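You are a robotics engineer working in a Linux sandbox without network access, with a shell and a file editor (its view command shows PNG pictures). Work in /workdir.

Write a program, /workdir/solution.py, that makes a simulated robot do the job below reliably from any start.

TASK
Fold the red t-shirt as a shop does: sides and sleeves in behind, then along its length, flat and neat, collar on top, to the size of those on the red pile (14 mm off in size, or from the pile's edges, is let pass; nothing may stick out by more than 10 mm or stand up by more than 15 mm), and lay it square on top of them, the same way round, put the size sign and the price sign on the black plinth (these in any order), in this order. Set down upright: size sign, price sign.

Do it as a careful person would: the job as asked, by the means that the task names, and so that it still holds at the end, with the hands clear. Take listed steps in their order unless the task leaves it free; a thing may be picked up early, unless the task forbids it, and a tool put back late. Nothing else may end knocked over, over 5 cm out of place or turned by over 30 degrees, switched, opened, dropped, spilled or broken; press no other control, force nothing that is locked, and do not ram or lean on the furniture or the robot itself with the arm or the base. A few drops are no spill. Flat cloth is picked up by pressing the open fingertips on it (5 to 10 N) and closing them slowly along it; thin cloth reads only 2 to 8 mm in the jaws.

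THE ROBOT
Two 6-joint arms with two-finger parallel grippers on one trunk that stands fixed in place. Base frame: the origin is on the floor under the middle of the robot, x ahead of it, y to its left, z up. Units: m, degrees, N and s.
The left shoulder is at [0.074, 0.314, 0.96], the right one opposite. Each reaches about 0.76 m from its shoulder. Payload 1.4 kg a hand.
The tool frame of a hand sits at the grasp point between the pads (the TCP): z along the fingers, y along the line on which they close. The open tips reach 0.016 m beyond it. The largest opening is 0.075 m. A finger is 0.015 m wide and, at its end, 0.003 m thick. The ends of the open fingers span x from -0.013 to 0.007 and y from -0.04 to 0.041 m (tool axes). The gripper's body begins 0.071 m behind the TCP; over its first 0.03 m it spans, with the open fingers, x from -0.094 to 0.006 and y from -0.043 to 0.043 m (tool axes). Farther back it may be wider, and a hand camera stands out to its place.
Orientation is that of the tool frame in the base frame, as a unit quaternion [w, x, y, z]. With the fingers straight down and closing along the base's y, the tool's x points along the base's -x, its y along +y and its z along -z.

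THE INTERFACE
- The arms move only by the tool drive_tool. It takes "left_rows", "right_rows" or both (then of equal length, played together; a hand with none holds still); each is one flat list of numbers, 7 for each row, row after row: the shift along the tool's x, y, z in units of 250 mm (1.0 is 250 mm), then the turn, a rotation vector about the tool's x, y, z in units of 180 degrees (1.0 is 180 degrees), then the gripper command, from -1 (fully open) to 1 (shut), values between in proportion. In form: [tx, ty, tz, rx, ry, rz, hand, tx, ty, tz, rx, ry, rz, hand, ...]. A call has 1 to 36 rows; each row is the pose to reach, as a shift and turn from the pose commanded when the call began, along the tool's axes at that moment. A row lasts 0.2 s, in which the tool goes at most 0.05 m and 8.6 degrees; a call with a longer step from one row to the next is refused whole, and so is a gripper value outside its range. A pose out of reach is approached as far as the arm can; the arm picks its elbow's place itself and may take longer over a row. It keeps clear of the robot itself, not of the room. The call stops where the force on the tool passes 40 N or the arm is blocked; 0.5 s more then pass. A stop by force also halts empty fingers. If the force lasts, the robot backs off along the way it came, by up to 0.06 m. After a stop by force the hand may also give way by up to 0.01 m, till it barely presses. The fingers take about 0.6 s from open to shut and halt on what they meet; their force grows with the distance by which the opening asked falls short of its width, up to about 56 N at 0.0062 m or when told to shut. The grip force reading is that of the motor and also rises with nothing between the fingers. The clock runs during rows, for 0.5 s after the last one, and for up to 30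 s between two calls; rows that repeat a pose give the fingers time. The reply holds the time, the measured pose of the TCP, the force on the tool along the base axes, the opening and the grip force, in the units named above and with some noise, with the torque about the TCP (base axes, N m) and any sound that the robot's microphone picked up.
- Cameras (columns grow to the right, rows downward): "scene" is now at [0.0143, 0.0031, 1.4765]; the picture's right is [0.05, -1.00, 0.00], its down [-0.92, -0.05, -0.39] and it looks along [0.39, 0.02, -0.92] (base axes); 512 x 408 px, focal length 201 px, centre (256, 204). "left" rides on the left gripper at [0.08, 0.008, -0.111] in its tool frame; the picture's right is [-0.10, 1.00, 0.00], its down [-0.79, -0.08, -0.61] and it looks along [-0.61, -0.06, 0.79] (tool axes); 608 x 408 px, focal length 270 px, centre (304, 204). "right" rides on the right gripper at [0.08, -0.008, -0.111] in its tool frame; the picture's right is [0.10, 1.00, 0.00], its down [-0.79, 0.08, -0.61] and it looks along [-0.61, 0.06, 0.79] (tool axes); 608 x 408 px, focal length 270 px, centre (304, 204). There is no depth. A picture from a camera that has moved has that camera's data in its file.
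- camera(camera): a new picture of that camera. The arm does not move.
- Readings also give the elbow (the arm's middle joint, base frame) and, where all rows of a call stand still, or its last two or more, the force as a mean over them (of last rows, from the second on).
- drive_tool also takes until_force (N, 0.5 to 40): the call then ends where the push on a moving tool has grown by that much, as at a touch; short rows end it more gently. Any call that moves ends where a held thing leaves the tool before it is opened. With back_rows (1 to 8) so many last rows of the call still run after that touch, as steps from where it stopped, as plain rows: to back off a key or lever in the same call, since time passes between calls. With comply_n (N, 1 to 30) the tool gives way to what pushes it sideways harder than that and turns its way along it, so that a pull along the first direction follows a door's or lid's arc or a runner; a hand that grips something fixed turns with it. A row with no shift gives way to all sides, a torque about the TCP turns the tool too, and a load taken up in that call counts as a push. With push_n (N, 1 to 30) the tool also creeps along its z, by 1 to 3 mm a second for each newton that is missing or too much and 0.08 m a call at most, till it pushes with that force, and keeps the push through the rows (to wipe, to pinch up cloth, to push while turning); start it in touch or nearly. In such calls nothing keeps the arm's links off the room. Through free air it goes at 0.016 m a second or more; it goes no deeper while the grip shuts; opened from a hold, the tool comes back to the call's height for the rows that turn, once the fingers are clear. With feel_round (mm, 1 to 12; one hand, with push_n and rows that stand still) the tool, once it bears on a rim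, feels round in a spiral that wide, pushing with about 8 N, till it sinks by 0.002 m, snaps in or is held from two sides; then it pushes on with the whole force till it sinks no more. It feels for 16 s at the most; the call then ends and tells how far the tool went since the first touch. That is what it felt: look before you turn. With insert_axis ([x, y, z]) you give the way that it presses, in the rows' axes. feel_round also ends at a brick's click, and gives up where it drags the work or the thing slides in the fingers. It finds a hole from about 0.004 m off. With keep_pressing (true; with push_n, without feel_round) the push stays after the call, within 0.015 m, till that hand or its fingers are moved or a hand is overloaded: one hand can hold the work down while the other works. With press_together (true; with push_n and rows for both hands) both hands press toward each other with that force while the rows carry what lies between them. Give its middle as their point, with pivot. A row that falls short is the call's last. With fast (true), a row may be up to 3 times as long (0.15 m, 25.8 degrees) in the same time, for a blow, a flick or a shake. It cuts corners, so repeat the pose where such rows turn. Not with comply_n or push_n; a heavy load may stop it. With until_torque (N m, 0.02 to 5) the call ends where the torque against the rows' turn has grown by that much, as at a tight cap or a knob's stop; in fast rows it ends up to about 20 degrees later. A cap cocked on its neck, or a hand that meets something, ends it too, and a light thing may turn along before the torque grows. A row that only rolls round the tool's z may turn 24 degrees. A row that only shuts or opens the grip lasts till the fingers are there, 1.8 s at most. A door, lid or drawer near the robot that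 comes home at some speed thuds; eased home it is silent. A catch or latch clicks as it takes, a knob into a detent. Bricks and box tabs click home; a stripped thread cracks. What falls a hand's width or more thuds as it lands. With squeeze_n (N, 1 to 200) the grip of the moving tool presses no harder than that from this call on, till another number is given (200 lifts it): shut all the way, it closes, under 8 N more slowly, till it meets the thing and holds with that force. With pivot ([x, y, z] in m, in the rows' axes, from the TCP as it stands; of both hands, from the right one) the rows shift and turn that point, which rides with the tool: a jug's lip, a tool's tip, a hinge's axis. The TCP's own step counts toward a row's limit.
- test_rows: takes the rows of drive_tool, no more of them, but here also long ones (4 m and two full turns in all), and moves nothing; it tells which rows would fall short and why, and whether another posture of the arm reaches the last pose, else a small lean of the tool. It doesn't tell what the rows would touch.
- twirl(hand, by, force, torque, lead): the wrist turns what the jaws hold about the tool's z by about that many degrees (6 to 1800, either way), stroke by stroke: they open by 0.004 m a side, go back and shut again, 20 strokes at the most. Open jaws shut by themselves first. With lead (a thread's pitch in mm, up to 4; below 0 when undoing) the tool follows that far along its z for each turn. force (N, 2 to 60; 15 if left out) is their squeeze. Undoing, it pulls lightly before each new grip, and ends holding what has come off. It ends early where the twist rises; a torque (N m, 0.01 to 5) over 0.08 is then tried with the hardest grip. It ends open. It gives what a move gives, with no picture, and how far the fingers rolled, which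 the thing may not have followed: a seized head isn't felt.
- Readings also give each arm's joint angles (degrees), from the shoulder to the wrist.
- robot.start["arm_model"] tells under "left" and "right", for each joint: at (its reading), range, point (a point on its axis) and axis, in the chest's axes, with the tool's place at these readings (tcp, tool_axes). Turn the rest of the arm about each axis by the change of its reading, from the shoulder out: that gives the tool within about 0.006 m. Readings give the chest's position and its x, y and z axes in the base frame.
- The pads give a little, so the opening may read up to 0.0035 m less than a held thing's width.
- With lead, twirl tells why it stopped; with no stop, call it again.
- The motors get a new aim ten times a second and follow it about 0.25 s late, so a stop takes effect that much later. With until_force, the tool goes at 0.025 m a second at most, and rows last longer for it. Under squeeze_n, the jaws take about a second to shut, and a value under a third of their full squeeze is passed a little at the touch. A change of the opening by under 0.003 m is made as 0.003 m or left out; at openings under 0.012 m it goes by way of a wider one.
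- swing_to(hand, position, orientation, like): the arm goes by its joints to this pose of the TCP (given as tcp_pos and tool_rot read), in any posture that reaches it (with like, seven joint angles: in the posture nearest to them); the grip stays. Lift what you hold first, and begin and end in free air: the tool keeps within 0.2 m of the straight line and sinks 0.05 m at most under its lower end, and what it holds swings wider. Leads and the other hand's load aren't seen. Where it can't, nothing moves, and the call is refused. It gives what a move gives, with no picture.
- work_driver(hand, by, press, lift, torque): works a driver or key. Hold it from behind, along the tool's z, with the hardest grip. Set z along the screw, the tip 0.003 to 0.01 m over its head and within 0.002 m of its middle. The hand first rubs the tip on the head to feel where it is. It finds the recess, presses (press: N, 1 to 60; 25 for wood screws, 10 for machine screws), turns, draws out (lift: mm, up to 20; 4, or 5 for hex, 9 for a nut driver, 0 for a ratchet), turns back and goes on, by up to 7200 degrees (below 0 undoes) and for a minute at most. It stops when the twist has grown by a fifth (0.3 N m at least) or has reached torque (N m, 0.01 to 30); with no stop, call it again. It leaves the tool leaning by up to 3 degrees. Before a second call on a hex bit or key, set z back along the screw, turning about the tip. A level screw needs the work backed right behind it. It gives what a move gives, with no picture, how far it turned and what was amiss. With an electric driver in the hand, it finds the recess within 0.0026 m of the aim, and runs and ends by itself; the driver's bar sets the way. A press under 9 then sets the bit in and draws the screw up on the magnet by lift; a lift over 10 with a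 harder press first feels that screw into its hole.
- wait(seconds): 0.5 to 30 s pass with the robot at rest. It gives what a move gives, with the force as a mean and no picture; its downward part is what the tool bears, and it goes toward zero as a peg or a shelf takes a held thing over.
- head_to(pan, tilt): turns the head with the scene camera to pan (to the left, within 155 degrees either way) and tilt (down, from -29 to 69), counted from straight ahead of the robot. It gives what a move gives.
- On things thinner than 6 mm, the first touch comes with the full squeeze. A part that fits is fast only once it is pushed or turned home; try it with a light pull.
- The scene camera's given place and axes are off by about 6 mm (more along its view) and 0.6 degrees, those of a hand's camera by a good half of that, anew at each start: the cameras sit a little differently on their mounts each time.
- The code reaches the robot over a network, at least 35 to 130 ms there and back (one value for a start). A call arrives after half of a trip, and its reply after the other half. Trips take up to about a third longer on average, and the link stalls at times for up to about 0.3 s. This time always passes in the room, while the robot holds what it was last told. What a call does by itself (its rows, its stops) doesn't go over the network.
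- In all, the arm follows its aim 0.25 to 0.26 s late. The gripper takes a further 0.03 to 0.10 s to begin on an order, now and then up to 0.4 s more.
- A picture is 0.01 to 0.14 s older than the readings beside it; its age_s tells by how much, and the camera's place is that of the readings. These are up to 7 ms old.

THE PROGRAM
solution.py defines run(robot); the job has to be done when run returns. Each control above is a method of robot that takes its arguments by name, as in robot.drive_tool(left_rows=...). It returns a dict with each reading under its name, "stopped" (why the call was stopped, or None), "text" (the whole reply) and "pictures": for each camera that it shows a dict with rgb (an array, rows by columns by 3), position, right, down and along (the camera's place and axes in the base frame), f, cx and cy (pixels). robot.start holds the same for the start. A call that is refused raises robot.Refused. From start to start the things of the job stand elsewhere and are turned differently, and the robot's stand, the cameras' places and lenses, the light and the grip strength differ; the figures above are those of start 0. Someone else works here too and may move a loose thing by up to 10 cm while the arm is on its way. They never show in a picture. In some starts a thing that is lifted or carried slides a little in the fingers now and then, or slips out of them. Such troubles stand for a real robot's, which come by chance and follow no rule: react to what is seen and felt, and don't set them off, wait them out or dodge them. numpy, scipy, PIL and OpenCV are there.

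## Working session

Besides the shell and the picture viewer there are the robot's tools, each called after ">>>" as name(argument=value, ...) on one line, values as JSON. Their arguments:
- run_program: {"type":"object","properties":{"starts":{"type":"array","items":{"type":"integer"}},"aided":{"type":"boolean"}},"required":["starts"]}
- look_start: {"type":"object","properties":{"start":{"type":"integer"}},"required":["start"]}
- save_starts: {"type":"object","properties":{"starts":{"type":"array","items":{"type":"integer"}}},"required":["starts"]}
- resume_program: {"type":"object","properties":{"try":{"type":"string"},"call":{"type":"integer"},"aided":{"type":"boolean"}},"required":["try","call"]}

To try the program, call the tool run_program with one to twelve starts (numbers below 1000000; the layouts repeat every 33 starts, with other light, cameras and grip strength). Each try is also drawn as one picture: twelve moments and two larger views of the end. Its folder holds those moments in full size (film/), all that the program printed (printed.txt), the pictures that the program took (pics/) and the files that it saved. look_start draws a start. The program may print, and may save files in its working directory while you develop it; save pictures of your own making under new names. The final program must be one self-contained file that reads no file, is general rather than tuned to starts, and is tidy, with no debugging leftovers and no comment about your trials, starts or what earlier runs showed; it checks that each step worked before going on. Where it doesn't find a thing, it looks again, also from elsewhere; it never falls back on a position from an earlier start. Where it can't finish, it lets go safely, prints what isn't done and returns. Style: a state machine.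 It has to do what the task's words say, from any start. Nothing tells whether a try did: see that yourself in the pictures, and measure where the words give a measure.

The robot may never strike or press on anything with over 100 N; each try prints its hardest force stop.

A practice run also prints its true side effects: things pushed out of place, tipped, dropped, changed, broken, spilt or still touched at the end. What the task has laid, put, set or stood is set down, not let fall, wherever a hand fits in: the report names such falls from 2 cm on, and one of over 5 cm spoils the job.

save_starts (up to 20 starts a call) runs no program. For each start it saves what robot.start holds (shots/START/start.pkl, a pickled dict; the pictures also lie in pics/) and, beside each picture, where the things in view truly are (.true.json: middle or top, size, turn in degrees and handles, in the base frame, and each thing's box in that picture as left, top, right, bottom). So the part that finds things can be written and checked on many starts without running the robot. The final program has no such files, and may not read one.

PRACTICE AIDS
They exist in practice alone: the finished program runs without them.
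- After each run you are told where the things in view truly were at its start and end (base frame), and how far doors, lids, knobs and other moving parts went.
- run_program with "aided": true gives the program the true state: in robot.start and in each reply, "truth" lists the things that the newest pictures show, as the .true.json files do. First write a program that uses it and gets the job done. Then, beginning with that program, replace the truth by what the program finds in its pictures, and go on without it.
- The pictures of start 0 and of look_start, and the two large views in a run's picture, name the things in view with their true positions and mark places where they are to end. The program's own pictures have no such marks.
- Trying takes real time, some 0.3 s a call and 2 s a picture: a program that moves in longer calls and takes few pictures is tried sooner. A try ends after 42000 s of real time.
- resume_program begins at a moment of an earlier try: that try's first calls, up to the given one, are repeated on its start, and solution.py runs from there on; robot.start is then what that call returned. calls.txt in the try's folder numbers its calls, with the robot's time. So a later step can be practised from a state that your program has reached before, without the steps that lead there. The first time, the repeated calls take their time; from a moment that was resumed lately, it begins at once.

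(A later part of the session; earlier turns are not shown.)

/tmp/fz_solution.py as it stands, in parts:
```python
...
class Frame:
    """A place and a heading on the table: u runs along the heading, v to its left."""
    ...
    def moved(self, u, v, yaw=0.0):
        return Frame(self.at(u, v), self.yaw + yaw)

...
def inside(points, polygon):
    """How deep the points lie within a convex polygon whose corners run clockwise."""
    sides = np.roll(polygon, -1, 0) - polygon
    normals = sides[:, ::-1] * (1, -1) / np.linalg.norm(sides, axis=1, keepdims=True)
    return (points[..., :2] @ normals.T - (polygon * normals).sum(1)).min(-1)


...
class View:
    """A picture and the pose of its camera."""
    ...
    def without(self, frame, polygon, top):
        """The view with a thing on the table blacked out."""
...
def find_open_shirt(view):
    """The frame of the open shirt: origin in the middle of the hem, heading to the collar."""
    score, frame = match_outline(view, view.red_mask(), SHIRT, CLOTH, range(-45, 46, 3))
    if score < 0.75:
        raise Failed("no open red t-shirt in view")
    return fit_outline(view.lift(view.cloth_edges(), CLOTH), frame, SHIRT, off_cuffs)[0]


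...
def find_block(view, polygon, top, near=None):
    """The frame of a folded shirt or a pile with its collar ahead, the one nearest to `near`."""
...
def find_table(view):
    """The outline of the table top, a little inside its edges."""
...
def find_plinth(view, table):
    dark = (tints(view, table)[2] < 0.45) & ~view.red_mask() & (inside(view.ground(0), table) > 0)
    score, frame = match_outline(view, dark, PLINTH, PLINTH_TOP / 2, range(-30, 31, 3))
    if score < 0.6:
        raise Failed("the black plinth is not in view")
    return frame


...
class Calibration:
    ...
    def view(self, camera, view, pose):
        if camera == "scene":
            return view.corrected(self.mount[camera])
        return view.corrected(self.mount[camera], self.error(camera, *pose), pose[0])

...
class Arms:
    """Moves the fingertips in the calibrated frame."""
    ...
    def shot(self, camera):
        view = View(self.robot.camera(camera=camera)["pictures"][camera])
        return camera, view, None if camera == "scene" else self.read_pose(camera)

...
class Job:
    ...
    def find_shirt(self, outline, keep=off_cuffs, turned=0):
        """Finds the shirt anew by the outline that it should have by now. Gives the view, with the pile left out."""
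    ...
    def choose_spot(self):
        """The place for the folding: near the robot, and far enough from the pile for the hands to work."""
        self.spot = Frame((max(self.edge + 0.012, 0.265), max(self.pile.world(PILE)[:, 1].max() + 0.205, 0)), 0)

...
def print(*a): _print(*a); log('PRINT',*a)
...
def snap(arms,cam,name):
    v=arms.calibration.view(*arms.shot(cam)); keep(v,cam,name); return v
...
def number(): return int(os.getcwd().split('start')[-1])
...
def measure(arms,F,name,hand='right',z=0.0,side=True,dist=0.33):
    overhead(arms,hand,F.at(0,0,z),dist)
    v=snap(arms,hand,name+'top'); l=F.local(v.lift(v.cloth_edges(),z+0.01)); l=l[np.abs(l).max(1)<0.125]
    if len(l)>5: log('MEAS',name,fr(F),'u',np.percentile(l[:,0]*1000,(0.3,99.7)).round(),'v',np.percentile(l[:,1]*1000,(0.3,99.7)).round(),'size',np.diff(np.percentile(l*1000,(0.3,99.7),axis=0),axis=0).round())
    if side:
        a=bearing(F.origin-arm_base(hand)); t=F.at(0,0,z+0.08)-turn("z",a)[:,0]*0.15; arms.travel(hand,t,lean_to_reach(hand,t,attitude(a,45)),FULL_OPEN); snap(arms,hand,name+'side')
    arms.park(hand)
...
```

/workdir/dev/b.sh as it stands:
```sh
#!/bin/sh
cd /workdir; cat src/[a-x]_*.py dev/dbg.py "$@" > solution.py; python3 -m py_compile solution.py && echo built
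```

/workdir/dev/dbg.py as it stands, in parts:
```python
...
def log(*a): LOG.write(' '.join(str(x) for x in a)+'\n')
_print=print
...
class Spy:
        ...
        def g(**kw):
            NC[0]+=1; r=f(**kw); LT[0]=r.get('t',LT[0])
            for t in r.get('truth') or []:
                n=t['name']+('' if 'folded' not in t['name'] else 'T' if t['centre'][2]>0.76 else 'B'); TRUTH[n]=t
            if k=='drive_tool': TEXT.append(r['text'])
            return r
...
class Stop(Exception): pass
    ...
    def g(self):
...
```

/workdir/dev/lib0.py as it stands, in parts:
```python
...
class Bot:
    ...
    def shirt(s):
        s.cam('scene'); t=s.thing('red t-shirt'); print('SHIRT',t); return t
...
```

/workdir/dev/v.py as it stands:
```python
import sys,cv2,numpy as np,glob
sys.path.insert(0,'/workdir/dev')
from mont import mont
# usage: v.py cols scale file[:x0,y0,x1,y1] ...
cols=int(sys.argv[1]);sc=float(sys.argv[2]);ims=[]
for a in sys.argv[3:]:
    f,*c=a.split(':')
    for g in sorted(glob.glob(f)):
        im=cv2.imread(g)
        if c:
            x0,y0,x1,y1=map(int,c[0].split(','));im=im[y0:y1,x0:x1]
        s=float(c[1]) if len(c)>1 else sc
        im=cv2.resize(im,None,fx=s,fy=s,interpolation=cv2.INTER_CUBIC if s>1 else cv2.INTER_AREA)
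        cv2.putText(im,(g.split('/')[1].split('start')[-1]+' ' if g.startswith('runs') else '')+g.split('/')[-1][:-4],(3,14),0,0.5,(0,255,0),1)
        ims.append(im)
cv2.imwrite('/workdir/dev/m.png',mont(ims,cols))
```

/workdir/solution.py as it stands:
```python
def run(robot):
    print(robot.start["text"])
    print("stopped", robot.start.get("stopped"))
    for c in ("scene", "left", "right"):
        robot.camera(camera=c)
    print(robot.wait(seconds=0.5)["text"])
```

```bash
cd /workdir && P=runs/099_start30018/pics; python3 dev/v.py 2 1.4 $(ls $P/*left.png | tail -1) $(ls $P/*right.png | tail -1) runs/097_start30018/pics/$(ls runs/097_start30018/pics | grep scene.png | awk -F_ '$1>167' | head -3 | tail -1):170,140,330,270:4; cat dev/dbg.py; grep -B2 -A2 "left the tool" runs/058_start2125/log.txt runs/058_start2206/log.txt runs/070_start2314/log.txt | cut -c1-260; grep -A14 "fold_length" runs/096_start4000/log.txt | head -30 | cut -c1-260
```

```text
# ======== development aids
import time, json, os, glob, traceback
np.set_printoptions(precision=4,suppress=True,linewidth=170)
T0=time.time()
LOG=open('log.txt','w',buffering=1)
def log(*a): LOG.write(' '.join(str(x) for x in a)+'\n')
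_print=print
def print(*a): _print(*a); log('PRINT',*a)
_play=Arms.play
NC=[0]; TEXT=[]; LT=[0]; TRUTH={}
class Spy:
    def __init__(s,r): s.r=r
    def __getattr__(s,k):
        f=getattr(s.r,k)
        if k in('start','Refused'): return f
        def g(**kw):
            NC[0]+=1; r=f(**kw); LT[0]=r.get('t',LT[0])
            for t in r.get('truth') or []:
                n=t['name']+('' if 'folded' not in t['name'] else 'T' if t['centre'][2]>0.76 else 'B'); TRUTH[n]=t
            if k=='drive_tool': TEXT.append(r['text'])
            return r
        return g
_init=Arms.__init__
def init(self,robot): _init(self,Spy(robot))
Arms.__init__=init
def play(self,rows,**o):
    TEXT.clear(); ok=_play(self,rows,**o); l=self.reading
    extra=[x[:250] for x in '\n'.join(TEXT).split('\n') if x and not x.startswith(('left_','right_','chest','head','t:','left joints','right joints'))]
    for hand,rr in rows.items():
        want=rr[-1][0]; tip,R=self.tip(hand)
        log(f"  #{NC[0]} t={l['t']} {hand[0]} n={len(rr)} tip={((tip-UP*TABLE)*1000).round(1)} d={((self.read_pose(hand)[0]-want)*1000).round(0)} z={R[:,2].round(2)} F={l[hand+'_force']} w={l[hand+'_gripper_width']*1000:.1f} gf={l[hand+'_finger_force']} wall={time.time()-T0:.0f}",o or '',extra or '','' if ok else 'NOTOK')
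    return ok
Arms.play=play
NS=[0]; STATE=['']
def snap(arms,cam,name):
    v=arms.calibration.view(*arms.shot(cam)); keep(v,cam,name); return v
def keep(v,cam,name):
    NS[0]+=1; f='v%02d_%s_%s'%(NS[0],name,cam[0]); cv2.imwrite(f+'.png',v.rgb[:,:,::-1])
    json.dump(dict(position=v.origin.tolist(),right=v.axes[:,0].tolist(),down=v.axes[:,1].tolist(),along=v.axes[:,2].tolist(),f=v.focal,cx=v.centre[0]+.5,cy=v.centre[1]+.5),open(f+'.json','w'))
    log('  pic',f)
Arms.look=lambda self,cam: snap(self,cam,STATE[0])
def fr(F): return '(%.4f %.4f %.1f)'%(F.origin[0],F.origin[1],F.yaw)
def number(): return int(os.getcwd().split('start')[-1])
def counter():
    try: k=int(open('/workdir/dev/counter').read())
    except Exception: k=0
    open('/workdir/dev/counter','w').write(str(k+1)); return k
def profile(view,shirt,name):
    l=shirt.local(view.lift(view.cloth_edges(),0.005)); out=[]
    for s in (1,-1):
        row=[]
        for u in (0.02,0.07,0.12,0.17,0.22,0.27,0.31):
            m=(np.abs(l[:,0]-u)<0.012)&(l[:,1]*s>0.04)&(l[:,1]*s<0.16)
            row.append(np.median(l[m,1]*s)*1000 if m.sum()>2 else np.nan)
        out.append(row)
    out=np.array(out); f=lambda r:' '.join('%4.0f'%x for x in r)
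    log('  PROF %-14s'%name,'L',f(out[0]),'| R',f(out[1]),'| W',f(out.sum(0)))
def overhead(arms,hand,point,dist=0.33):
    best=None
    for yaw in range(-120,121,15):
      for tilt in range(-10,46,5):
        rot=attitude(yaw,tilt); ray=rot@unit(vec(-0.42,0,0.9)); cam=point-ray*dist; pos=cam-rot@HAND_CAMERA
        P=Posture(hand,pos,rot)
        if P.reachable(0.022) and np.all(np.abs(P.joints)<(135,107,163,79,70,108)) and (best is None or ray[2]<best[0]): best=(ray[2],pos+rot@TIP,rot)
    arms.travel(hand,best[1],best[2],FULL_OPEN)
def measure(arms,F,name,hand='right',z=0.0,side=True,dist=0.33):
    overhead(arms,hand,F.at(0,0,z),dist)
    v=snap(arms,hand,name+'top'); l=F.local(v.lift(v.cloth_edges(),z+0.01)); l=l[np.abs(l).max(1)<0.125]
    if len(l)>5: log('MEAS',name,fr(F),'u',np.percentile(l[:,0]*1000,(0.3,99.7)).round(),'v',np.percentile(l[:,1]*1000,(0.3,99.7)).round(),'size',np.diff(np.percentile(l*1000,(0.3,99.7),axis=0),axis=0).round())
    if side:
        a=bearing(F.origin-arm_base(hand)); t=F.at(0,0,z+0.08)-turn("z",a)[:,0]*0.15; arms.travel(hand,t,lean_to_reach(hand,t,attitude(a,45)),FULL_OPEN); snap(arms,hand,name+'side')
    arms.park(hand)
def truths(tag):
    for n,t in TRUTH.items():
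        if n=='red t-shirt': log('  TRUE',tag,'shirt',t['centre'],'top',t['top_z'],'own',t['own_corners'][:2],'neck',t['neck'])
        elif 'folded' in n and tag in('line_up','fetch_pile','stack','return_pile','place_signs','end'): log('  TRUE',tag,n[-1],t['centre'],t['yaw'],t['tilt'])
        elif 'sign' in n and tag in('clear_room','place_signs','end'): log('  TRUE',tag,n,t['centre'],t['yaw'],t['tilt'])
def enc(x):
    if isinstance(x,Frame): return dict(F=[*x.origin[:2],x.yaw])
    if isinstance(x,np.ndarray): return dict(A=x.tolist())
    if isinstance(x,dict): return dict(D={k:enc(v) for k,v in x.items()})
    if isinstance(x,(list,tuple)): return [enc(v) for v in x]
    return x.item() if isinstance(x,np.generic) else x
def dec(x):
    if isinstance(x,list): return [dec(v) for v in x]
    if isinstance(x,dict): return Frame(x['F'][:2],x['F'][2]) if 'F' in x else np.array(x['A']) if 'A' in x else {k:dec(v) for k,v in x['D'].items()}
    return x
SAVED=[]; BEFORE={}; STOP=[None]; FIRST=[None]
class Stop(Exception): pass
def traced(name,f):
    def g(self):
        if FIRST[0]: first=FIRST.pop(); FIRST.append(None); return getattr(self,first)
        STATE[0]=name; a=self.arms
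        SAVED.append(dict(t=LT[0],call=NC[0],state=name,job={k:enc(v) for k,v in self.__dict__.items() if k not in('robot','arms','visits','troubles')},cal=enc(a.calibration.__dict__),aim=enc(a.aim),opening=a.opening)); json.dump(SAVED,open('states.json','w'))
        log('STATE',name,'call',NC[0],'t',LT[0],'shirt',self.shirt and fr(self.shirt),'pile',self.pile and fr(self.pile))
        if name in BEFORE: BEFORE[name](self)
        if STOP[0]==name: raise Stop()
        try: return f(self)
        except Failed: log(traceback.format_exc(limit=-3)); raise
        finally: truths(name)
    g.__name__=name; return g
_src=open('/workdir/src/g_job.py').read()
import re as _re
for _n in _re.findall(r'def (\w+)\(self\):',_src[_src.index('--- states'):]):
    if not _n.startswith('find_'): setattr(Job,_n,traced(_n,getattr(Job,_n)))
_fs=Job.find_shirt
def _find_shirt(self,*a,**k):
    v=_fs(self,*a,**k); log('  found',fr(self.shirt)); profile(v,self.shirt,STATE[0]); return v
Job.find_shirt=_find_shirt
_fp=Job.find_package
def _find_package(self):
    want=self.shirt; v=_fp(self); l=self.shirt.local(block_edges(v,self.shirt,PACKAGE,0.024)); log('  package',fr(self.shirt),'want',fr(want),'size',(np.ptp(l,axis=0)*1000).round()); return v
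Job.find_package=_find_package
_fsl=find_sleeve
def find_sleeve(view,shirt,sign):
    f=_fsl(view,shirt,sign); log('  sleeve swing %.1f'%(sign*(f.yaw-shirt.yaw))); return f
_ls=Job.locate_sign
def _locate(self,view,name):
    b=_ls(self,view,name); t=TRUTH.get(name); log('  sign',name,fr(b.frame),b.base,t and (((b.frame.origin-t['centre'])[:2]*1000).round(),round(wrap(b.frame.yaw-t['yaw'],180)))); return b
Job.locate_sign=_locate
_ms=move_sign
def move_sign(arms,sign,grip,goal,route):
    log('  MOVE',grip.hand,'heading',grip.heading,'tilt',grip.tilt,fr(sign.frame),'->',fr(goal.frame),len(route)); return _ms(arms,sign,grip,goal,route)
_sc=sign_contrast
def sign_contrast(*a):
    c=_sc(*a); log('  CONTRAST %.3f'%c); return c
_pp=plan_push
def plan_push(pile,goal,stances,blocks):
    push,(h,o,p)=r=_pp(pile,goal,stances,blocks); truths('fetch_pile'); log('  PUSH',h,'open %.0f'%(o*1000),'z',p[2][1][:,2].round(2),fr(push.start),'->',fr(push.end),'goal',fr(goal),'offset %.0f'%(push.offset*1000)); return r
def setup(job): pass
def run(robot):
    job=Job(robot); t=robot.start['t']
    if t>1:
        for f in sorted(glob.glob('/workdir/runs/*_start%d/states.json'%number()),reverse=True):
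            s=[s for s in json.load(open(f)) if abs(s['t']-t)<0.06]
            if s: break
        s=s[0]; log('resumed',f,s['state']); job.__dict__.update({k:dec(v) for k,v in s['job'].items()}); job.arms.calibration.__dict__.update(dec(s['cal']))
        job.arms.aim={h:tuple(p) for h,p in dec(s['aim']).items()}; job.arms.opening=s['opening']; FIRST[0]=s['state']; NC[0]=s['call']+1
    setup(job)
    try: job.run()
    except Stop: pass
    except Exception: log('CRASH',traceback.format_exc()); _print('CRASH')
    log('END t',LT[0])
def stereo(arms,F,name,hand='right',z=0.045):
    overhead(arms,hand,F.at(0,0,z),0.27); log('STEREO',name,fr(F),z); snap(arms,hand,name+'A')
    t,r=arms.target(hand); d=unit((arm_base(hand)-t)*(1,1,0))
    arms.move(hand,t+0.05*d); arms.robot.wait(seconds=0.5); snap(arms,hand,name+'B')
    log('TOP',name,TRUTH.get('red t-shirt',{}).get('top_z'),TRUTH.get('red t-shirt',{}).get('centre'))
runs/058_start2125/log.txt-  #296 t=517.1 l n=3 tip=[386.7 361.8  28.3] d=[-0. -1.  3.] z=[ 0. -0. -1.] F=[0.9, -0.8, 1.6] w=56.2 gf=0.0 wall=541   
runs/058_start2125/log.txt-  #297 t=520.1 l n=6 tip=[386.4 361.5  28. ] d=[-1. -1.  2.] z=[ 0. -0. -1.] F=[-1.7, -0.1, 2.6] w=25.3 gf=28.6 wall=544 {'squeeze_n': 30}  
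runs/058_start2125/log.txt:  #298 t=521.5 l n=3 tip=[386.6 360.3  46.9] d=[-1. -0.  1.] z=[-0. -0. -1.] F=[-1.4, 0.9, -2.5] w=13.4 gf=0.0 wall=545  ['stopped in row 3 (left hand): the held thing left the tool; the commanded pose is now the measured one'] NOTOK
runs/058_start2125/log.txt-  #299 t=525.3 l n=16 tip=[539.5 509.1  46.5] d=[-0. -1.  1.] z=[ 0.01  0.   -1.  ] F=[-6.3, -3.0, -0.2] w=0.0 gf=18.7 wall=548   
runs/058_start2125/log.txt-PRINT 16 the sign did not come along
--
runs/058_start2206/log.txt-  #158 t=257.4 l n=6 tip=[362.1 478.6  29.1] d=[ 1. -0.  0.] z=[-0. -0. -1.] F=[0.2, -0.5, 0.7] w=25.2 gf=28.4 wall=251 {'squeeze_n': 30}  
runs/058_start2206/log.txt-  #159 t=258.4 l n=2 tip=[361.4 478.4  46.6] d=[ 0. -1. -0.] z=[-0. -0. -1.] F=[0.2, 0.7, -3.4] w=25.2 gf=28.9 wall=252   
runs/058_start2206/log.txt:  #160 t=260.8 l n=16 tip=[409.  446.1  47.5] d=[-128.   84.    2.] z=[-0.  0. -1.] F=[1.3, -0.3, 0.9] w=0.0 gf=24.1 wall=255  ['stopped in row 5 (left hand): the held thing left the tool; the commanded pose is now the measured one']
runs/058_start2206/log.txt-PRINT 5 the sign did not come along
runs/058_start2206/log.txt-  #161 t=262.0 r n=3 tip=[ 193.4 -585.8  235.1] d=[ 0. -0.  0.] z=[ 0.06 -0.08 -0.99] F=[-0.5, 0.1, 0.4] w=74.9 gf=0.1 wall=255 {'squeeze_n': 200}  
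--
runs/058_start2206/log.txt-  #174 t=281.2 l n=6 tip=[541.1 477.8  30.6] d=[0. 0. 2.] z=[ 0.  0. -1.] F=[5.4, 1.0, 2.2] w=25.2 gf=28.2 wall=274 {'squeeze_n': 30}  
runs/058_start2206/log.txt-  #175 t=282.2 l n=2 tip=[540.6 478.1  46.3] d=[-0.  0. -2.] z=[ 0. -0. -1.] F=[-1.4, -0.2, -2.0] w=25.2 gf=28.3 wall=275   
runs/058_start2206/log.txt:  #176 t=284.5 l n=12 tip=[448.6 418.9  50.5] d=[89. 56. -0.] z=[ 0. -0. -1.] F=[1.1, 0.8, -0.1] w=0.0 gf=15.9 wall=278  ['stopped in row 7 (left hand): the held thing left the tool; the commanded pose is now the measured one'] NOTOK
runs/058_start2206/log.txt-PRINT 6 the sign did not come along
runs/058_start2206/log.txt-  #177 t=285.7 r n=3 tip=[ 193.4 -585.8  235.1] d=[ 0. -0.  0.] z=[ 0.06 -0.08 -0.99] F=[0.2, -0.7, -0.4] w=74.9 gf=0.1 wall=279 {'squeeze_n': 200}  
--
runs/070_start2314/log.txt-  #152 t=290.4 l n=6 tip=[340.1  85.3   4.6] d=[-4. -0.  6.] z=[-0.33 -0.44 -0.84] F=[-2.1, 2.6, 10.6] w=1.5 gf=4.4 wall=1191   
runs/070_start2314/log.txt-  #152 t=290.4 r n=6 tip=[323.8 -19.2   4.7] d=[-3.  2.  5.] z=[-0.25  0.49 -0.83] F=[-2.4, -3.3, 12.0] w=3.7 gf=13.5 wall=1191   
runs/070_start2314/log.txt:  #153 t=292.6 l n=5 tip=[298.   92.1  24.4] d=[-1. -0. -1.] z=[-0.32 -0.43 -0.85] F=[0.3, -1.4, -0.1] w=0.8 gf=0.0 wall=1222  ['stopped in row 5 (left hand): the held thing left the tool; the commanded pose is now the measured one']
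runs/070_start2314/log.txt:  #153 t=292.6 r n=5 tip=[282.4 -19.5  23.4] d=[ 1.  0. -2.] z=[-0.24  0.47 -0.85] F=[0.3, -0.1, -1.2] w=3.2 gf=11.7 wall=1222  ['stopped in row 5 (left hand): the held thing left the tool; the commanded pose is now the measured one'
runs/070_start2314/log.txt-Traceback (most recent call last):
runs/070_start2314/log.txt-  File "solution.py", line 1558, in fold_length
STATE fold_length call 164 t 306.0 shirt (0.6443 -0.0166 175.4) pile (0.5815 -0.3661 -10.5)
  pic v29_fold_length_s
  found (0.6445 -0.0169 175.3)
  PROF fold_length    L   56   68   72   75   76   74   74 | R   63   82   80   77   75   75   74 | W  120  150  153  152  151  149  148
  #166 t=314.4 l n=35 tip=[330.9  74.3  51.7] d=[0. 1. 0.] z=[-0.21 -0.5  -0.84] F=[-0.3, 0.4, 0.0] w=34.0 gf=0.1 wall=869   
  #167 t=322.3 r n=34 tip=[320.1 -58.   53. ] d=[-0. -1.  1.] z=[-0.12  0.53 -0.84] F=[-4.1, -1.9, -0.3] w=33.8 gf=0.0 wall=875   
  #168 t=323.5 l n=3 tip=[333.1  73.3  10.6] d=[ 3. -0.  1.] z=[-0.21 -0.5  -0.84] F=[-0.3, 0.5, 2.8] w=34.0 gf=0.0 wall=881   
  #168 t=323.5 r n=3 tip=[320.2 -58.1  10.2] d=[ 0. -1.  1.] z=[-0.12  0.52 -0.84] F=[-0.6, 0.3, 2.5] w=33.8 gf=0.0 wall=881   
  #169 t=324.5 l n=2 tip=[333.5  72.5   3.6] d=[ 3. -1.  3.] z=[-0.2  -0.5  -0.84] F=[0.5, 1.2, 7.5] w=34.0 gf=0.2 wall=895   
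  #169 t=324.5 r n=2 tip=[320.  -57.3   3. ] d=[-0. -0.  2.] z=[-0.12  0.53 -0.84] F=[-1.3, -2.3, 11.6] w=33.8 gf=0.1 wall=895   
  #170 t=325.3 l n=1 tip=[333.1  72.4   3.3] d=[ 3. -1.  4.] z=[-0.2  -0.5  -0.84] F=[3.0, 2.1, 12.3] w=34.0 gf=0.0 wall=908   
  #170 t=325.3 r n=1 tip=[319.8 -57.4   2.6] d=[-0. -0.  4.] z=[-0.13  0.53 -0.84] F=[-0.7, -2.8, 15.7] w=33.8 gf=0.2 wall=908   
  #171 t=327.1 l n=6 tip=[341.7  64.2   4.6] d=[-3. -0.  3.] z=[-0.22 -0.51 -0.83] F=[-1.1, 2.1, 7.9] w=2.8 gf=9.0 wall=931   
  #171 t=327.1 r n=6 tip=[334.3 -47.1   4.1] d=[-1.  3.  4.] z=[-0.13  0.54 -0.83] F=[-2.7, -2.0, 6.5] w=4.2 gf=14.9 wall=931   
  #172 t=328.8 l n=5 tip=[298.1  71.5  24.7] d=[ 0. -0. -0.] z=[-0.21 -0.5  -0.84] F=[3.8, -1.5, -1.7] w=2.8 gf=7.3 wall=950   
  #172 t=328.8 r n=5 tip=[290.  -48.1  25.5] d=[ 0. -1.  1.] z=[-0.13  0.53 -0.84] F=[5.1, 2.5, -2.0] w=4.2 gf=14.2 wall=950   
  #173 t=334.0 l n=23 tip=[598.4  47.2  32.2] d=[ 1. -0.  2.] z=[ 0.31 -0.43 -0.85] F=[-10.4, 4.9, 1.0] w=2.8 gf=7.2 wall=1010   
  #173 t=334.0 r n=23 tip=[585.6 -71.5  31.8] d=[-0.  0.  2.] z=[ 0.37  0.38 -0.85] F=[-6.4, -1.4, 1.9] w=4.0 gf=13.5 wall=1010   
--
  TRUE fold_length shirt [0.538, -0.008, 0.753] top 0.781 own [[0.598, 0.007, 0.748], [0.59, -0.022, 0.748]] neck [0.626, -0.021, 0.742]
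STATE line_up call 179 t 349.7 shirt (0.5314 -0.0076 -4.7) pile (0.5815 -0.3661 -10.5)
  pic v30_line_up_s
  package (0.5471 -0.0070 -4.9) want (0.5314 -0.0076 -4.7) size [179. 165.]
  #181 t=355.8 l n=25 tip=[537.9  -4.6  78.8] d=[-1.  2. -0.] z=[ 0.4  -0.11 -0.91] F=[-9.5, 7.9, 0.4] w=75.0 gf=0.1 wall=1069   
  #182 t=357.0 l n=3 tip=[538.7  -5.7  35.9] d=[-0.  1.  2.] z=[ 0.39 -0.1  -0.91] F=[4.0, -2.9, 0.8] w=75.0 gf=0.0 wall=1070   
  #183 t=358.6 l n=5 tip=[540.4  -5.5   7.1] d=[1. 1. 8.] z=[ 0.4  -0.11 -0.91] F=[3.3, -3.7, 11.2] w=75.0 gf=0.0 wall=1084   
  #184 t=362.9 l n=18 tip=[413.9  59.8   9.6] d=[ 20. -10.  11.] z=[ 0.48 -0.1  -0.87] F=[3.7, -2.5, 5.8] w=74.8 gf=0.0 wall=1145   
  #185 t=364.7 l n=6 tip=[398.9  69.9   6.7] d=[ 6. -0.  8.] z=[ 0.43 -0.06 -0.9 ] F=[-6.8, 3.4, 19.5] w=75.0 gf=0.1 wall=1167   
  #186 t=365.9 l n=3 tip=[389.8  73.4  70.8] d=[-2.  3. -2.] z=[ 0.41 -0.07 -0.91] F=[4.6, -4.2, -2.0] w=75.0 gf=0.0 wall=1177   
  #187 t=370.6 l n=20 tip=[185.3 564.2 233.6] d=[-1.  0. -0.] z=[ 0.02 -0.01 -1.  ] F=[-0.4, -0.2, 0.5] w=75.0 gf=0.1 wall=1181   
```

View /workdir/dev/m.png

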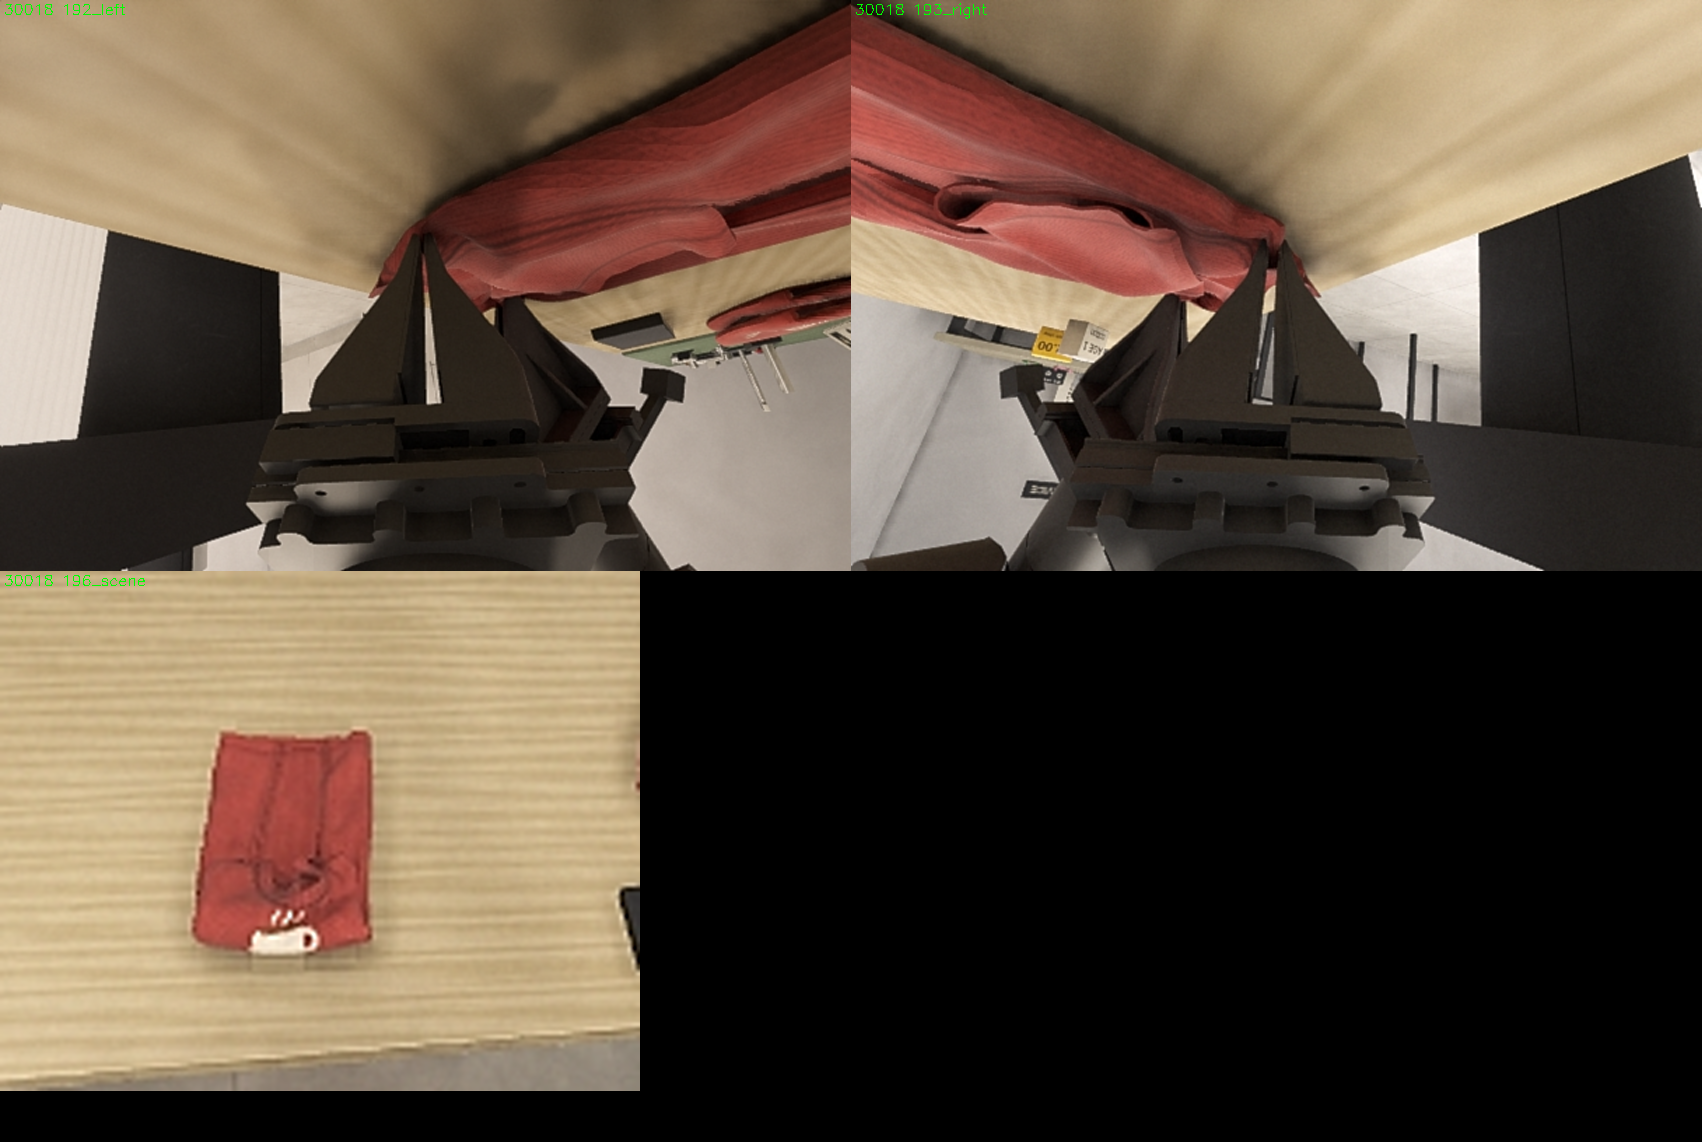

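```bash
cd /workdir && cat > dev/m1.py <<'EOF'
import glob,re,sys
import numpy as np
for run in sys.argv[1:]:
    out=[]
    for f in sorted(glob.glob('runs/%s_start*/log.txt'%run)):
        t=open(f).read()
        for part in re.split(r'STATE ',t):
            if not part.startswith('fold_length'): continue
            rows=re.findall(r'#(\d+) t=\S+ ([lr]) n=(\d+) tip=\[([^\]]*)\].*?F=\[([^\]]*)\] w=(\S+) gf=(\S+)',part)
            seq={'l':[],'r':[]}
            for c,h,n,tip,F,w,gf in rows:
                if float(w)<12: seq[h].append((float(w),float(gf),float(F.split(',')[2]),float(tip.split()[2])))
            if seq['l'] and seq['r']: out.append('%s:%.1f>%.1f|%.1f>%.1f'%(f.split('start')[1].split('/')[0],seq['l'][0][0],seq['l'][-1][0],seq['r'][0][0],seq['r'][-1][0]))
    if out: print(run,' '.join(out))
EOF
python3 dev/m1.py 06{0..9} 07{0..9} 08{0..9} 09{0..6}
```

```text
060 2215:3.1>2.2|3.2>3.1 2219:3.4>3.2|3.4>3.4 2224:3.0>2.7|3.8>3.8 2225:3.4>3.2|4.3>3.9 2230:3.6>3.4|3.3>3.2 2231:3.5>3.5|3.5>3.5 2233:3.1>2.7|3.1>3.1 2234:3.0>2.7|3.8>3.5 2236:2.2>2.2|3.3>3.0 2237:3.7>3.1|3.5>3.3 2240:2.5>2.3|2.7>2.3 2242:4.1>3.7|3.7>3.7
061 2135:3.4>3.0|4.0>3.8 2200:3.0>2.8|3.7>3.5 2203:2.5>2.0|3.7>3.5 2230:3.2>2.9|3.9>3.6 2244:3.3>2.9|4.0>3.5 2245:3.4>2.9|4.2>4.1 2246:3.0>3.0|3.0>2.6 2247:3.5>2.9|2.9>2.9 2249:2.9>2.6|3.1>2.6 2250:3.4>2.8|3.6>3.4 2251:3.1>3.1|3.2>2.9 2253:3.4>3.1|3.7>3.4
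064 2284:3.2>2.8|3.8>3.8 2287:3.5>3.2|3.8>3.5 2288:3.0>2.6|3.6>3.6 2289:3.5>3.0|3.8>3.5 2292:3.4>3.1|3.5>3.4 2293:3.3>3.0|3.3>3.3 2294:3.2>2.9|3.6>3.6 2295:3.7>3.2|3.9>3.7 2296:3.4>3.2|4.5>4.2 2304:3.7>3.3|3.3>3.3 2307:2.3>2.1|4.0>3.8 2309:3.4>3.2|3.4>3.2
070 2310:3.2>2.9|3.6>3.2 2314:1.5>0.8|3.7>3.2 2314:3.2>3.0|3.5>3.2 2318:3.1>3.1|4.0>3.7 2323:2.2>1.5|2.8>2.8 2324:4.1>2.2|4.3>3.6 2330:3.4>3.1|3.6>3.2 2331:2.5>2.3|3.4>2.9 2332:3.6>3.2|3.1>2.9 2334:2.7>2.4|4.1>3.7 2335:3.2>2.9|3.9>3.3 2338:2.7>2.7|3.7>3.4 2341:3.2>2.8|3.8>3.6
089 3003:3.4>2.7|3.8>3.4 3011:3.7>3.3|3.7>3.3 3042:3.2>3.0|4.1>3.7 3052:2.0>2.0|3.6>3.6 3059:1.8>1.8|3.0>2.5 3063:2.9>2.6|3.8>3.8 3080:2.3>2.2|4.1>3.8 3107:3.1>2.9|4.0>3.5 3127:3.8>3.4|3.7>3.7 3133:3.2>2.9|3.2>3.2 3139:3.4>3.2|3.8>3.4 3155:3.1>2.7|3.9>3.5
096 4000:2.8>2.8|4.2>4.0 4001:3.6>3.2|4.3>4.1 4004:3.6>3.2|3.4>3.2 4007:4.2>4.2|3.9>3.6 4010:3.2>3.1|3.6>3.4 4013:2.5>2.4|4.0>4.0 4016:3.1>1.6|3.5>3.5 4019:3.1>2.9|3.8>3.4 4022:3.2>3.2|3.6>3.6 4025:3.3>3.0|4.0>4.0 4028:3.0>1.9|4.1>3.7 4031:3.2>3.0|3.7>3.6
```

```bash
cd /workdir && cat dev/k1.py | head -40; cat runs/097_start30018/pics/010_left.json; echo; cat src/c_cal.py | sed -n 60,132p
```

```text
# ortho views of the laid shirt in unaided runs, with the pile's nominal box: k1.py RUN
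exec(open('/workdir/dev/lv.py').read())
ims=[]
for d in sorted(sum((glob.glob('runs/%s_start*'%a) for a in sys.argv[1:]),[])):
    fs=sorted(glob.glob(d+'/pics/*.png'))
    k=[i for i in range(len(fs)-2) if 'left' in fs[i] and 'right' in fs[i+1] and 'scene' in fs[i+2] and i>20]
    if not k: continue
    before=[f for f in fs[:k[-1]] if 'scene' in f][-1]; after=lv(fs[k[-1]+2])
    v0=lv(fs[4]); sh=find_open_shirt(v0)
    # scale from the open shirt
    best=min((np.minimum(np.abs(polygon_offsets(fit_outline(v0.lift(v0.cloth_edges(),CLOTH+dz),sh,SHIRT,off_cuffs)[0].local(v0.lift(v0.cloth_edges(),CLOTH+dz)),SHIRT)[2]),0.004).mean(),dz) for dz in np.arange(-0.03,0.031,0.002))
    vb=lv(before)
    for v in (vb,after): v.origin[2]-=best[1]
    P=find_block(vb.without(Frame((0.41,0.075),0),PACKAGE*1.1,PACKAGE_TOP),PILE,PILE_TOP,Frame((0.52,-0.13),4))
    l=P.local(after.lift(after.cloth_edges(),0.055))*1000; l=l[np.abs(l).max(1)<140]
    far=[l[(l[:,1]*s>15)&(l[:,1]*s<80),0].max() for s in (1,-1)]
    right=np.percentile(l[(l[:,1]<-50)&(np.abs(l[:,0])<70),1],5)
    im=ortho(after,P,0.055,half=0.125,res=0.0008,polys=[CORNERS*(LENGTH,WIDTH)/2])
    cv2.putText(im,d.split('start')[-1],(3,14),0,0.5,(0,90,0),1); ims.append(im)
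    print(d.split('start')[-1],'dz %.0f'%(best[1]*1000),'far L %.0f R %.0f'%tuple(far),'right %.0f'%right)
show(ims,6)
{"position": [0.6167, 0.2892, 0.9405], "right": [0.8129, -0.4774, 0.3335], "down": [-0.462, -0.1802, 0.8684], "along": [-0.3545, -0.86, -0.3671], "f": 269.7, "cx": 304.0, "cy": 204.0, "age_s": 0.115}
        error = self.error(hand, pos, rot)
        return pos + error[:3], exp_turn(error[3:]) @ rot

    def to_read(self, hand, pos, rot):
        read = pos, rot
        for _ in range(3):
            error = self.error(hand, *read)
            read = pos - error[:3], exp_turn(-error[3:]) @ rot
        return read

    def view(self, camera, view, pose):
        if camera == "scene":
            return view.corrected(self.mount[camera])
        return view.corrected(self.mount[camera], self.error(camera, *pose), pose[0])

    def fit(self, shots, shirt):
        """Adjusts all errors till every shot (camera, view, pose) shows the open shirt in one place.

        Gives the shirt's frame and the share of each shot's edge points that fit.
        """
        blocks = [self.arm["left"], self.mount["left"], self.arm["right"], self.mount["right"], self.mount["scene"]]
        columns = {"left": np.arange(19), "right": np.arange(19, 38), "scene": np.arange(38, 44)}
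        mean = np.r_[ARM_MEAN, np.zeros(6), ARM_MEAN, np.zeros(12)]
        spread = np.r_[ARM_SPREAD, MOUNT_SPREAD, ARM_SPREAD, MOUNT_SPREAD, 0.015, 0.015, 0.02, 0.012, 0.012, 0.012]
        edges = [view.cloth_edges() for _, view, _ in shots]
        edges = [e[::len(e) // 250 + 1] for e in edges]
        fingers = {}
        for hand in HANDS:
            own = [shot for shot in shots if shot[0] == hand]
            _, view, (pos, rot) = own[0]
            ends = pos + FINGER_ENDS @ rot.T
            fingers[hand] = view, ends, find_finger_ends([shot[1] for shot in own], view.project(ends))

        for scale in (20, 15, 10, 6, 4, 2, 1.5, 1, 0.7, 0.7, 0.7, 0.7):
            normal = np.diag(np.r_[spread**-2, 1, 1, 1])
            pull = np.r_[(mean - np.concatenate(blocks)) / spread**2, 0, 0, 0]
            shares = []
            for (camera, raw, pose), pixels in zip(shots, edges):
                view = self.view(camera, raw, pose)
                points = view.lift(pixels, CLOTH)
                local = shirt.local(points)
                offset, outward, distance = polygon_offsets(local, SHIRT)
                rays = points - view.origin
                slope = outward @ shirt.axes[:, :2].T
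                slope[:, 2] = -(slope * rays).sum(1) / rays[:, 2]
                about = view.origin if pose is None else pose[0]
                model = mount_model(view, about)
                if pose is not None:
                    model = np.hstack([Posture(camera, *pose).error_model(), model])
                rows = np.zeros((len(points), 47))
                rows[:, columns[camera]] = np.hstack([slope, np.cross(points - about, slope)]) @ model
                rows[:, 44:] = np.column_stack([-outward, outward[:, 0] * local[:, 1] - outward[:, 1] * local[:, 0]])
                per_metre = view.focal / (rays @ view.axes[:, 2]) / np.linalg.norm(slope, axis=1)
                near = (distance < 0.04) & off_cuffs(local)
                weight = 0.1 * near * per_metre**2 / (1 + (offset * per_metre / scale) ** 2)
                normal += rows.T @ (rows * weight[:, None])
                pull -= rows.T @ (weight * offset)
                shares.append((distance < 0.004).sum() / max(near.sum(), 30))
            for hand, (raw, ends, pixels) in fingers.items():
                miss = (raw.corrected(self.mount[hand]).project(ends) - pixels).ravel()
                rows = np.zeros((4, 47))
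                for k, nudge in enumerate(np.eye(6) * 1e-4):
                    nudged = (raw.corrected(self.mount[hand] + nudge).project(ends) - pixels).ravel()
                    rows[:, columns[hand][13 + k]] = (nudged - miss) / 1e-4
                weight = 1 / (1 + (np.abs(miss).max() / (3 * scale + 3)) ** 2)
                normal += weight * rows.T @ rows
                pull -= weight * rows.T @ miss
            step = np.linalg.solve(normal, pull)
            for block, change in zip(blocks, np.split(step, (13, 19, 32, 38, 44))):
                block += change
            shirt = shirt.moved(step[44], step[45], np.degrees(step[46]))
        return shirt, np.array(shares)
```

```bash
cd /workdir && cat > dev/rev.py <<'EOF'

def revive(job,state,shirt):
    """Rebuild the job's knowledge from the pictures of an unaided try."""
    d=[x for x in sorted(glob.glob('/workdir/runs/*_start%d'%number())) if len(glob.glob(x+'/pics/0[0-4]*.png'))>15][-1]
    fs=sorted(glob.glob(d+'/pics/*.png'))[3:]
    def load(f):
        j=json.load(open(f[:-3]+'json')); j['rgb']=cv2.imread(f)[:,:,::-1]; return View(j)
    a=job.arms; rel={}
    for h in HANDS:
        _,v,(p,R)=a.shot(h); rel[h]=((v.origin-p)@R,R.T@v.axes)
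    shots=[]
    for f in fs[1:18]:
        c=f.split('_')[-1][:-4]; v=load(f)
        if c=='scene': shots.append((c,v,None))
        else:
            R=v.axes@rel[c][1].T; shots.append((c,v,(v.origin-R@rel[c][0],R)))
    sh,shares=a.calibration.fit(shots,find_open_shirt(shots[0][1])); log('revived',np.median(shares))
    v=a.calibration.view(*shots[0]); job.table=find_table(v); xs=np.arange(0.1,0.6,0.002)
    job.edge=xs[np.argmax(inside(np.column_stack([xs,0*xs]),job.table)>0)]
    job.plinth=find_plinth(v,job.table); job.pile=find_block(v.without(sh,SHIRT,CLOTH),PILE,PILE_TOP); job.choose_spot()
    job.shirt=shirt; job.sides=[]; FIRST[0]=state
def run(robot):
    job=Job(robot); revive(job,*REVIVE); setup(job)
    try: job.run()
    except Stop: pass
    except Exception: log('CRASH',traceback.format_exc()); _print('CRASH')
    log('END t',LT[0])
EOF
cat > dev/e50.py <<'EOF'
REVIVE=('fold_length',Frame((0.63,-0.02),176))
_bd=Arms.bear_down
def bear_down(self,hands,force):
    _bd(self,hands,force)
    for h in hands: snap(self,h,'down')
Arms.bear_down=bear_down
_pinch=pinch
def pinch(arms,grips,*a):
    log('  GRIPS',{h:(g[0]*1000).round() for h,g in grips.items()})
    _pinch(arms,grips,*a)
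    for h in grips: snap(arms,h,'shut')
_carry=carry
def carry(arms,paths,speed):
    _carry(arms,paths,speed)
    for h in paths: snap(arms,h,'carried')
def setup(job):
    def look(j):
        j.find_shirt(STRIP,off_lower_sides); measure(j.arms,j.shirt.moved(0.29,0),'strip',hand='left',side=False,dist=0.25)
    BEFORE['fold_length']=look
    BEFORE['line_up']=lambda j: measure(j.arms,j.shirt,'pk',hand='left',side=False)
    STOP[0]='line_up'
EOF
dev/b.sh dev/rev.py dev/e50.py
```

```text
built
```

>>> resume_program(try="097_start30018", call=150, aided=true)

```text
start 30018: the program ran to its end; ended at 353 s after 33 calls; force stops 0; side effects: none; picture: runs/100_start30018/film.png
truly, at the start (base frame, m): red t-shirt middle [0.547, -0.03, 0.742], its own corners (two of the hem, then the upper outer ends) [[0.382, -0.186, 0.742], [0.349, 0.081, 0.745], [0.608, 0.189, 0.743], [0.659, -0.226, 0.743]], the middle of its top edge [0.706, -0.01, 0.742], 100% lying open; size sign middle [0.392, 0.349, 0.761], turned -58.0 degrees; black plinth top [0.365, -0.39, 0.755], turned -90.0 degrees; price sign middle [0.339, 0.271, 0.761], turned 123.0 degrees
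truly, at the end (base frame, m): red t-shirt middle [0.537, -0.004, 0.753], its own corners (two of the hem, then the upper outer ends) [[0.598, 0.007, 0.748], [0.601, -0.039, 0.749], [0.566, 0.037, 0.759], [0.568, -0.051, 0.75]], the middle of its top edge [0.625, -0.017, 0.742], 28% lying open; size sign middle [0.392, 0.349, 0.761], turned -58.0 degrees; black plinth top [0.365, -0.39, 0.755], turned -90.0 degrees; price sign middle [0.429, 0.479, 0.761], turned -179.0 degrees; folded red t-shirt middle [0.546, -0.441, 0.77], turned -119.0 degrees
```

```bash
cd /workdir && D=$(ls -d runs/*_start30018 | tail -1); grep -v "^  pic" $D/log.txt | cut -c1-200 | head -50; ls $D
```

```text
revived 0.994413407821229
STATE fold_length call 3 t 282.6 shirt (0.6300 -0.0200 176.0) pile (0.5427 -0.4372 -28.9)
  found (0.6444 -0.0149 175.6)
  PROF fold_length    L   71   74   74   73   75   75   73 | R   61   75   76   75   73   74   73 | W  132  149  150  148  148  149  146
  #5 t=291.1 l n=33 tip=[359.6  16.6 103.7] d=[-1.  0.  1.] z=[ 0.08  0.15 -0.99] F=[-4.4, 5.8, -0.6] w=75.1 gf=0.1 wall=494   
MEAS strip (0.3553 0.0071 175.6) u [-123.   62.] v [-72.  78.] size [[185. 151.]]
  #7 t=298.5 l n=33 tip=[188.6 569.9 232.7] d=[-0. -1.  1.] z=[ 0.01  0.02 -1.  ] F=[-0.4, 0.4, -1.1] w=75.1 gf=0.1 wall=498   
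  found (0.6444 -0.0153 175.6)
  PROF fold_length    L   71   73   74   73   74   75   73 | R   64   76   76   75   73   73   73 | W  135  149  150  148  147  148  146
  GRIPS {'left': array([321.,  83., 740.]), 'right': array([306., -59., 740.])}
  #9 t=306.8 l n=35 tip=[331.4  76.2  52.2] d=[-1.  0.  1.] z=[-0.21 -0.5  -0.84] F=[5.7, -2.1, -1.3] w=34.0 gf=0.1 wall=503   
  #10 t=314.3 r n=33 tip=[318.6 -53.1  53.2] d=[0. 1. 1.] z=[-0.13  0.53 -0.84] F=[-1.8, -2.2, 2.7] w=33.7 gf=0.1 wall=507   
  #11 t=315.5 l n=3 tip=[332.2  75.4  11.2] d=[-0. -0.  2.] z=[-0.2  -0.5  -0.84] F=[-0.4, 0.4, 2.3] w=34.0 gf=0.1 wall=510   
  #11 t=315.5 r n=3 tip=[318.2 -52.1  12.3] d=[-0.  2.  3.] z=[-0.13  0.53 -0.84] F=[-0.2, -0.9, 2.0] w=33.7 gf=0.0 wall=510   
  #12 t=316.5 l n=2 tip=[332.2  74.7   3.6] d=[-0. -1.  3.] z=[-0.2  -0.5  -0.84] F=[2.0, 0.8, 7.2] w=34.0 gf=0.0 wall=516   
  #12 t=316.5 r n=2 tip=[317.9 -51.9   4.1] d=[-0.  2.  3.] z=[-0.13  0.53 -0.84] F=[-4.5, -4.5, 11.3] w=33.7 gf=0.2 wall=516   
  #13 t=317.2 l n=1 tip=[331.9  74.5   3.2] d=[-0. -1.  4.] z=[-0.21 -0.5  -0.84] F=[-2.0, 0.9, 10.2] w=34.0 gf=0.1 wall=521   
  #13 t=317.2 r n=1 tip=[317.7 -51.9   4. ] d=[-0.  2.  4.] z=[-0.13  0.53 -0.84] F=[-2.8, -3.5, 11.3] w=33.7 gf=0.1 wall=521   
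  #16 t=319.4 l n=6 tip=[344.9  62.4   5.1] d=[-1. -4.  4.] z=[-0.21 -0.52 -0.83] F=[-3.3, 1.4, 4.3] w=4.4 gf=16.0 wall=540   
  #16 t=319.4 r n=6 tip=[333.3 -43.3   5.1] d=[-0.  4.  4.] z=[-0.14  0.54 -0.83] F=[-4.1, -1.4, 6.6] w=4.1 gf=17.5 wall=540   
  #19 t=320.9 l n=4 tip=[300.   69.2  23.9] d=[-1. -1. -1.] z=[-0.21 -0.5  -0.84] F=[3.3, -0.9, -1.3] w=4.1 gf=15.7 wall=552   
  #19 t=320.9 r n=4 tip=[289.2 -41.8  25.3] d=[0. 2. 0.] z=[-0.13  0.53 -0.84] F=[1.8, 1.4, -3.6] w=4.1 gf=17.3 wall=552   
  #22 t=326.3 l n=23 tip=[591.3  45.1  30.8] d=[-2. -2.  1.] z=[ 0.3  -0.43 -0.85] F=[-7.8, 3.1, 0.2] w=4.1 gf=14.8 wall=599   
  #22 t=326.3 r n=23 tip=[588.4 -64.8  32.8] d=[1. 2. 3.] z=[ 0.37  0.39 -0.85] F=[-10.6, -3.7, 1.4] w=3.7 gf=14.8 wall=599   
  #25 t=327.2 l n=1 tip=[591.5  46.3  27.3] d=[-2. -1.  1.] z=[ 0.3  -0.43 -0.85] F=[-0.5, 0.2, 1.4] w=29.9 gf=0.1 wall=608   
  #25 t=327.2 r n=1 tip=[589.4 -67.3  27.6] d=[ 1. -0.  3.] z=[ 0.38  0.37 -0.85] F=[-8.4, -2.8, 2.0] w=29.6 gf=0.1 wall=608   
  #26 t=328.2 l n=2 tip=[609.8  45.1  26.6] d=[-1. -1.  1.] z=[ 0.32 -0.43 -0.84] F=[-12.1, 4.9, 0.4] w=29.9 gf=0.1 wall=614   
  #26 t=328.2 r n=2 tip=[605.8 -67.6  26.3] d=[0. 1. 3.] z=[ 0.38  0.37 -0.85] F=[-6.5, -1.9, 0.2] w=29.6 gf=0.1 wall=614   
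  #27 t=329.2 l n=2 tip=[626.7  44.4  26. ] d=[-1. -0. -0.] z=[ 0.37 -0.46 -0.81] F=[-9.3, 2.5, 0.6] w=29.9 gf=0.1 wall=620   
  #27 t=329.2 r n=2 tip=[624.2 -67.3  27.2] d=[1. 2. 3.] z=[ 0.38  0.38 -0.84] F=[-12.0, -4.3, 0.6] w=29.6 gf=0.0 wall=620   
  #28 t=330.4 l n=3 tip=[626.5  43.3  97. ] d=[-2. -1. -0.] z=[ 0.41 -0.47 -0.78] F=[12.0, -3.9, -0.7] w=29.9 gf=0.1 wall=626   
  #28 t=330.4 r n=3 tip=[622.2 -69.1  94.6] d=[-0.  1.  1.] z=[ 0.41  0.39 -0.82] F=[0.9, 1.2, -2.7] w=29.6 gf=0.2 wall=626   
  #29 t=336.0 l n=25 tip=[188.3 570.1 232.5] d=[-1. -0.  1.] z=[ 0.01  0.03 -1.  ] F=[2.3, 4.1, 1.7] w=29.9 gf=0.0 wall=629   
  #30 t=341.4 r n=24 tip=[ 187.4 -573.4  235. ] d=[ 1.  1. -0.] z=[ 0.02 -0.03 -1.  ] F=[2.6, -6.6, 2.0] w=29.6 gf=0.2 wall=632   
  TRUE fold_length shirt [0.537, -0.004, 0.753] top 0.779 own [[0.598, 0.007, 0.748], [0.601, -0.039, 0.749]] neck [0.625, -0.017, 0.742]
STATE line_up call 30 t 341.4 shirt (0.5313 -0.0065 -4.4) pile (0.5427 -0.4372 -28.9)
  #31 t=347.1 l n=25 tip=[503.4  93.4 150.9] d=[-1. -1.  1.] z=[ 0.07 -0.25 -0.97] F=[-6.3, 2.5, -1.4] w=74.8 gf=0.0 wall=635   
MEAS pk (0.5313 -0.0065 -4.4) u [-75. 103.] v [-95.  86.] size [[177. 180.]]
  #33 t=352.8 l n=25 tip=[189.6 569.6 231.2] d=[ 1. -1. -0.] z=[ 0.01  0.03 -1.  ] F=[3.0, 4.8, 2.1] w=74.8 gf=0.0 wall=639   
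END t 352.8
calls.txt
film
film.png
log.txt
pics
printed.txt
solution.py
states.json
v01_fold_length_s.json
v01_fold_length_s.png
v02_striptop_l.json
v02_striptop_l.png
v03_fold_length_s.json
v03_fold_length_s.png
v04_down_l.json
v04_down_l.png
v05_down_r.json
v05_down_r.png
v06_shut_l.json
v06_shut_l.png
v07_shut_r.json
v07_shut_r.png
v08_carried_l.json
v08_carried_l.png
v09_carried_r.json
v09_carried_r.png
v10_carried_l.json
v10_carried_l.png
v11_carried_r.json
v11_carried_r.png
v12_pktop_l.json
v12_pktop_l.png
```

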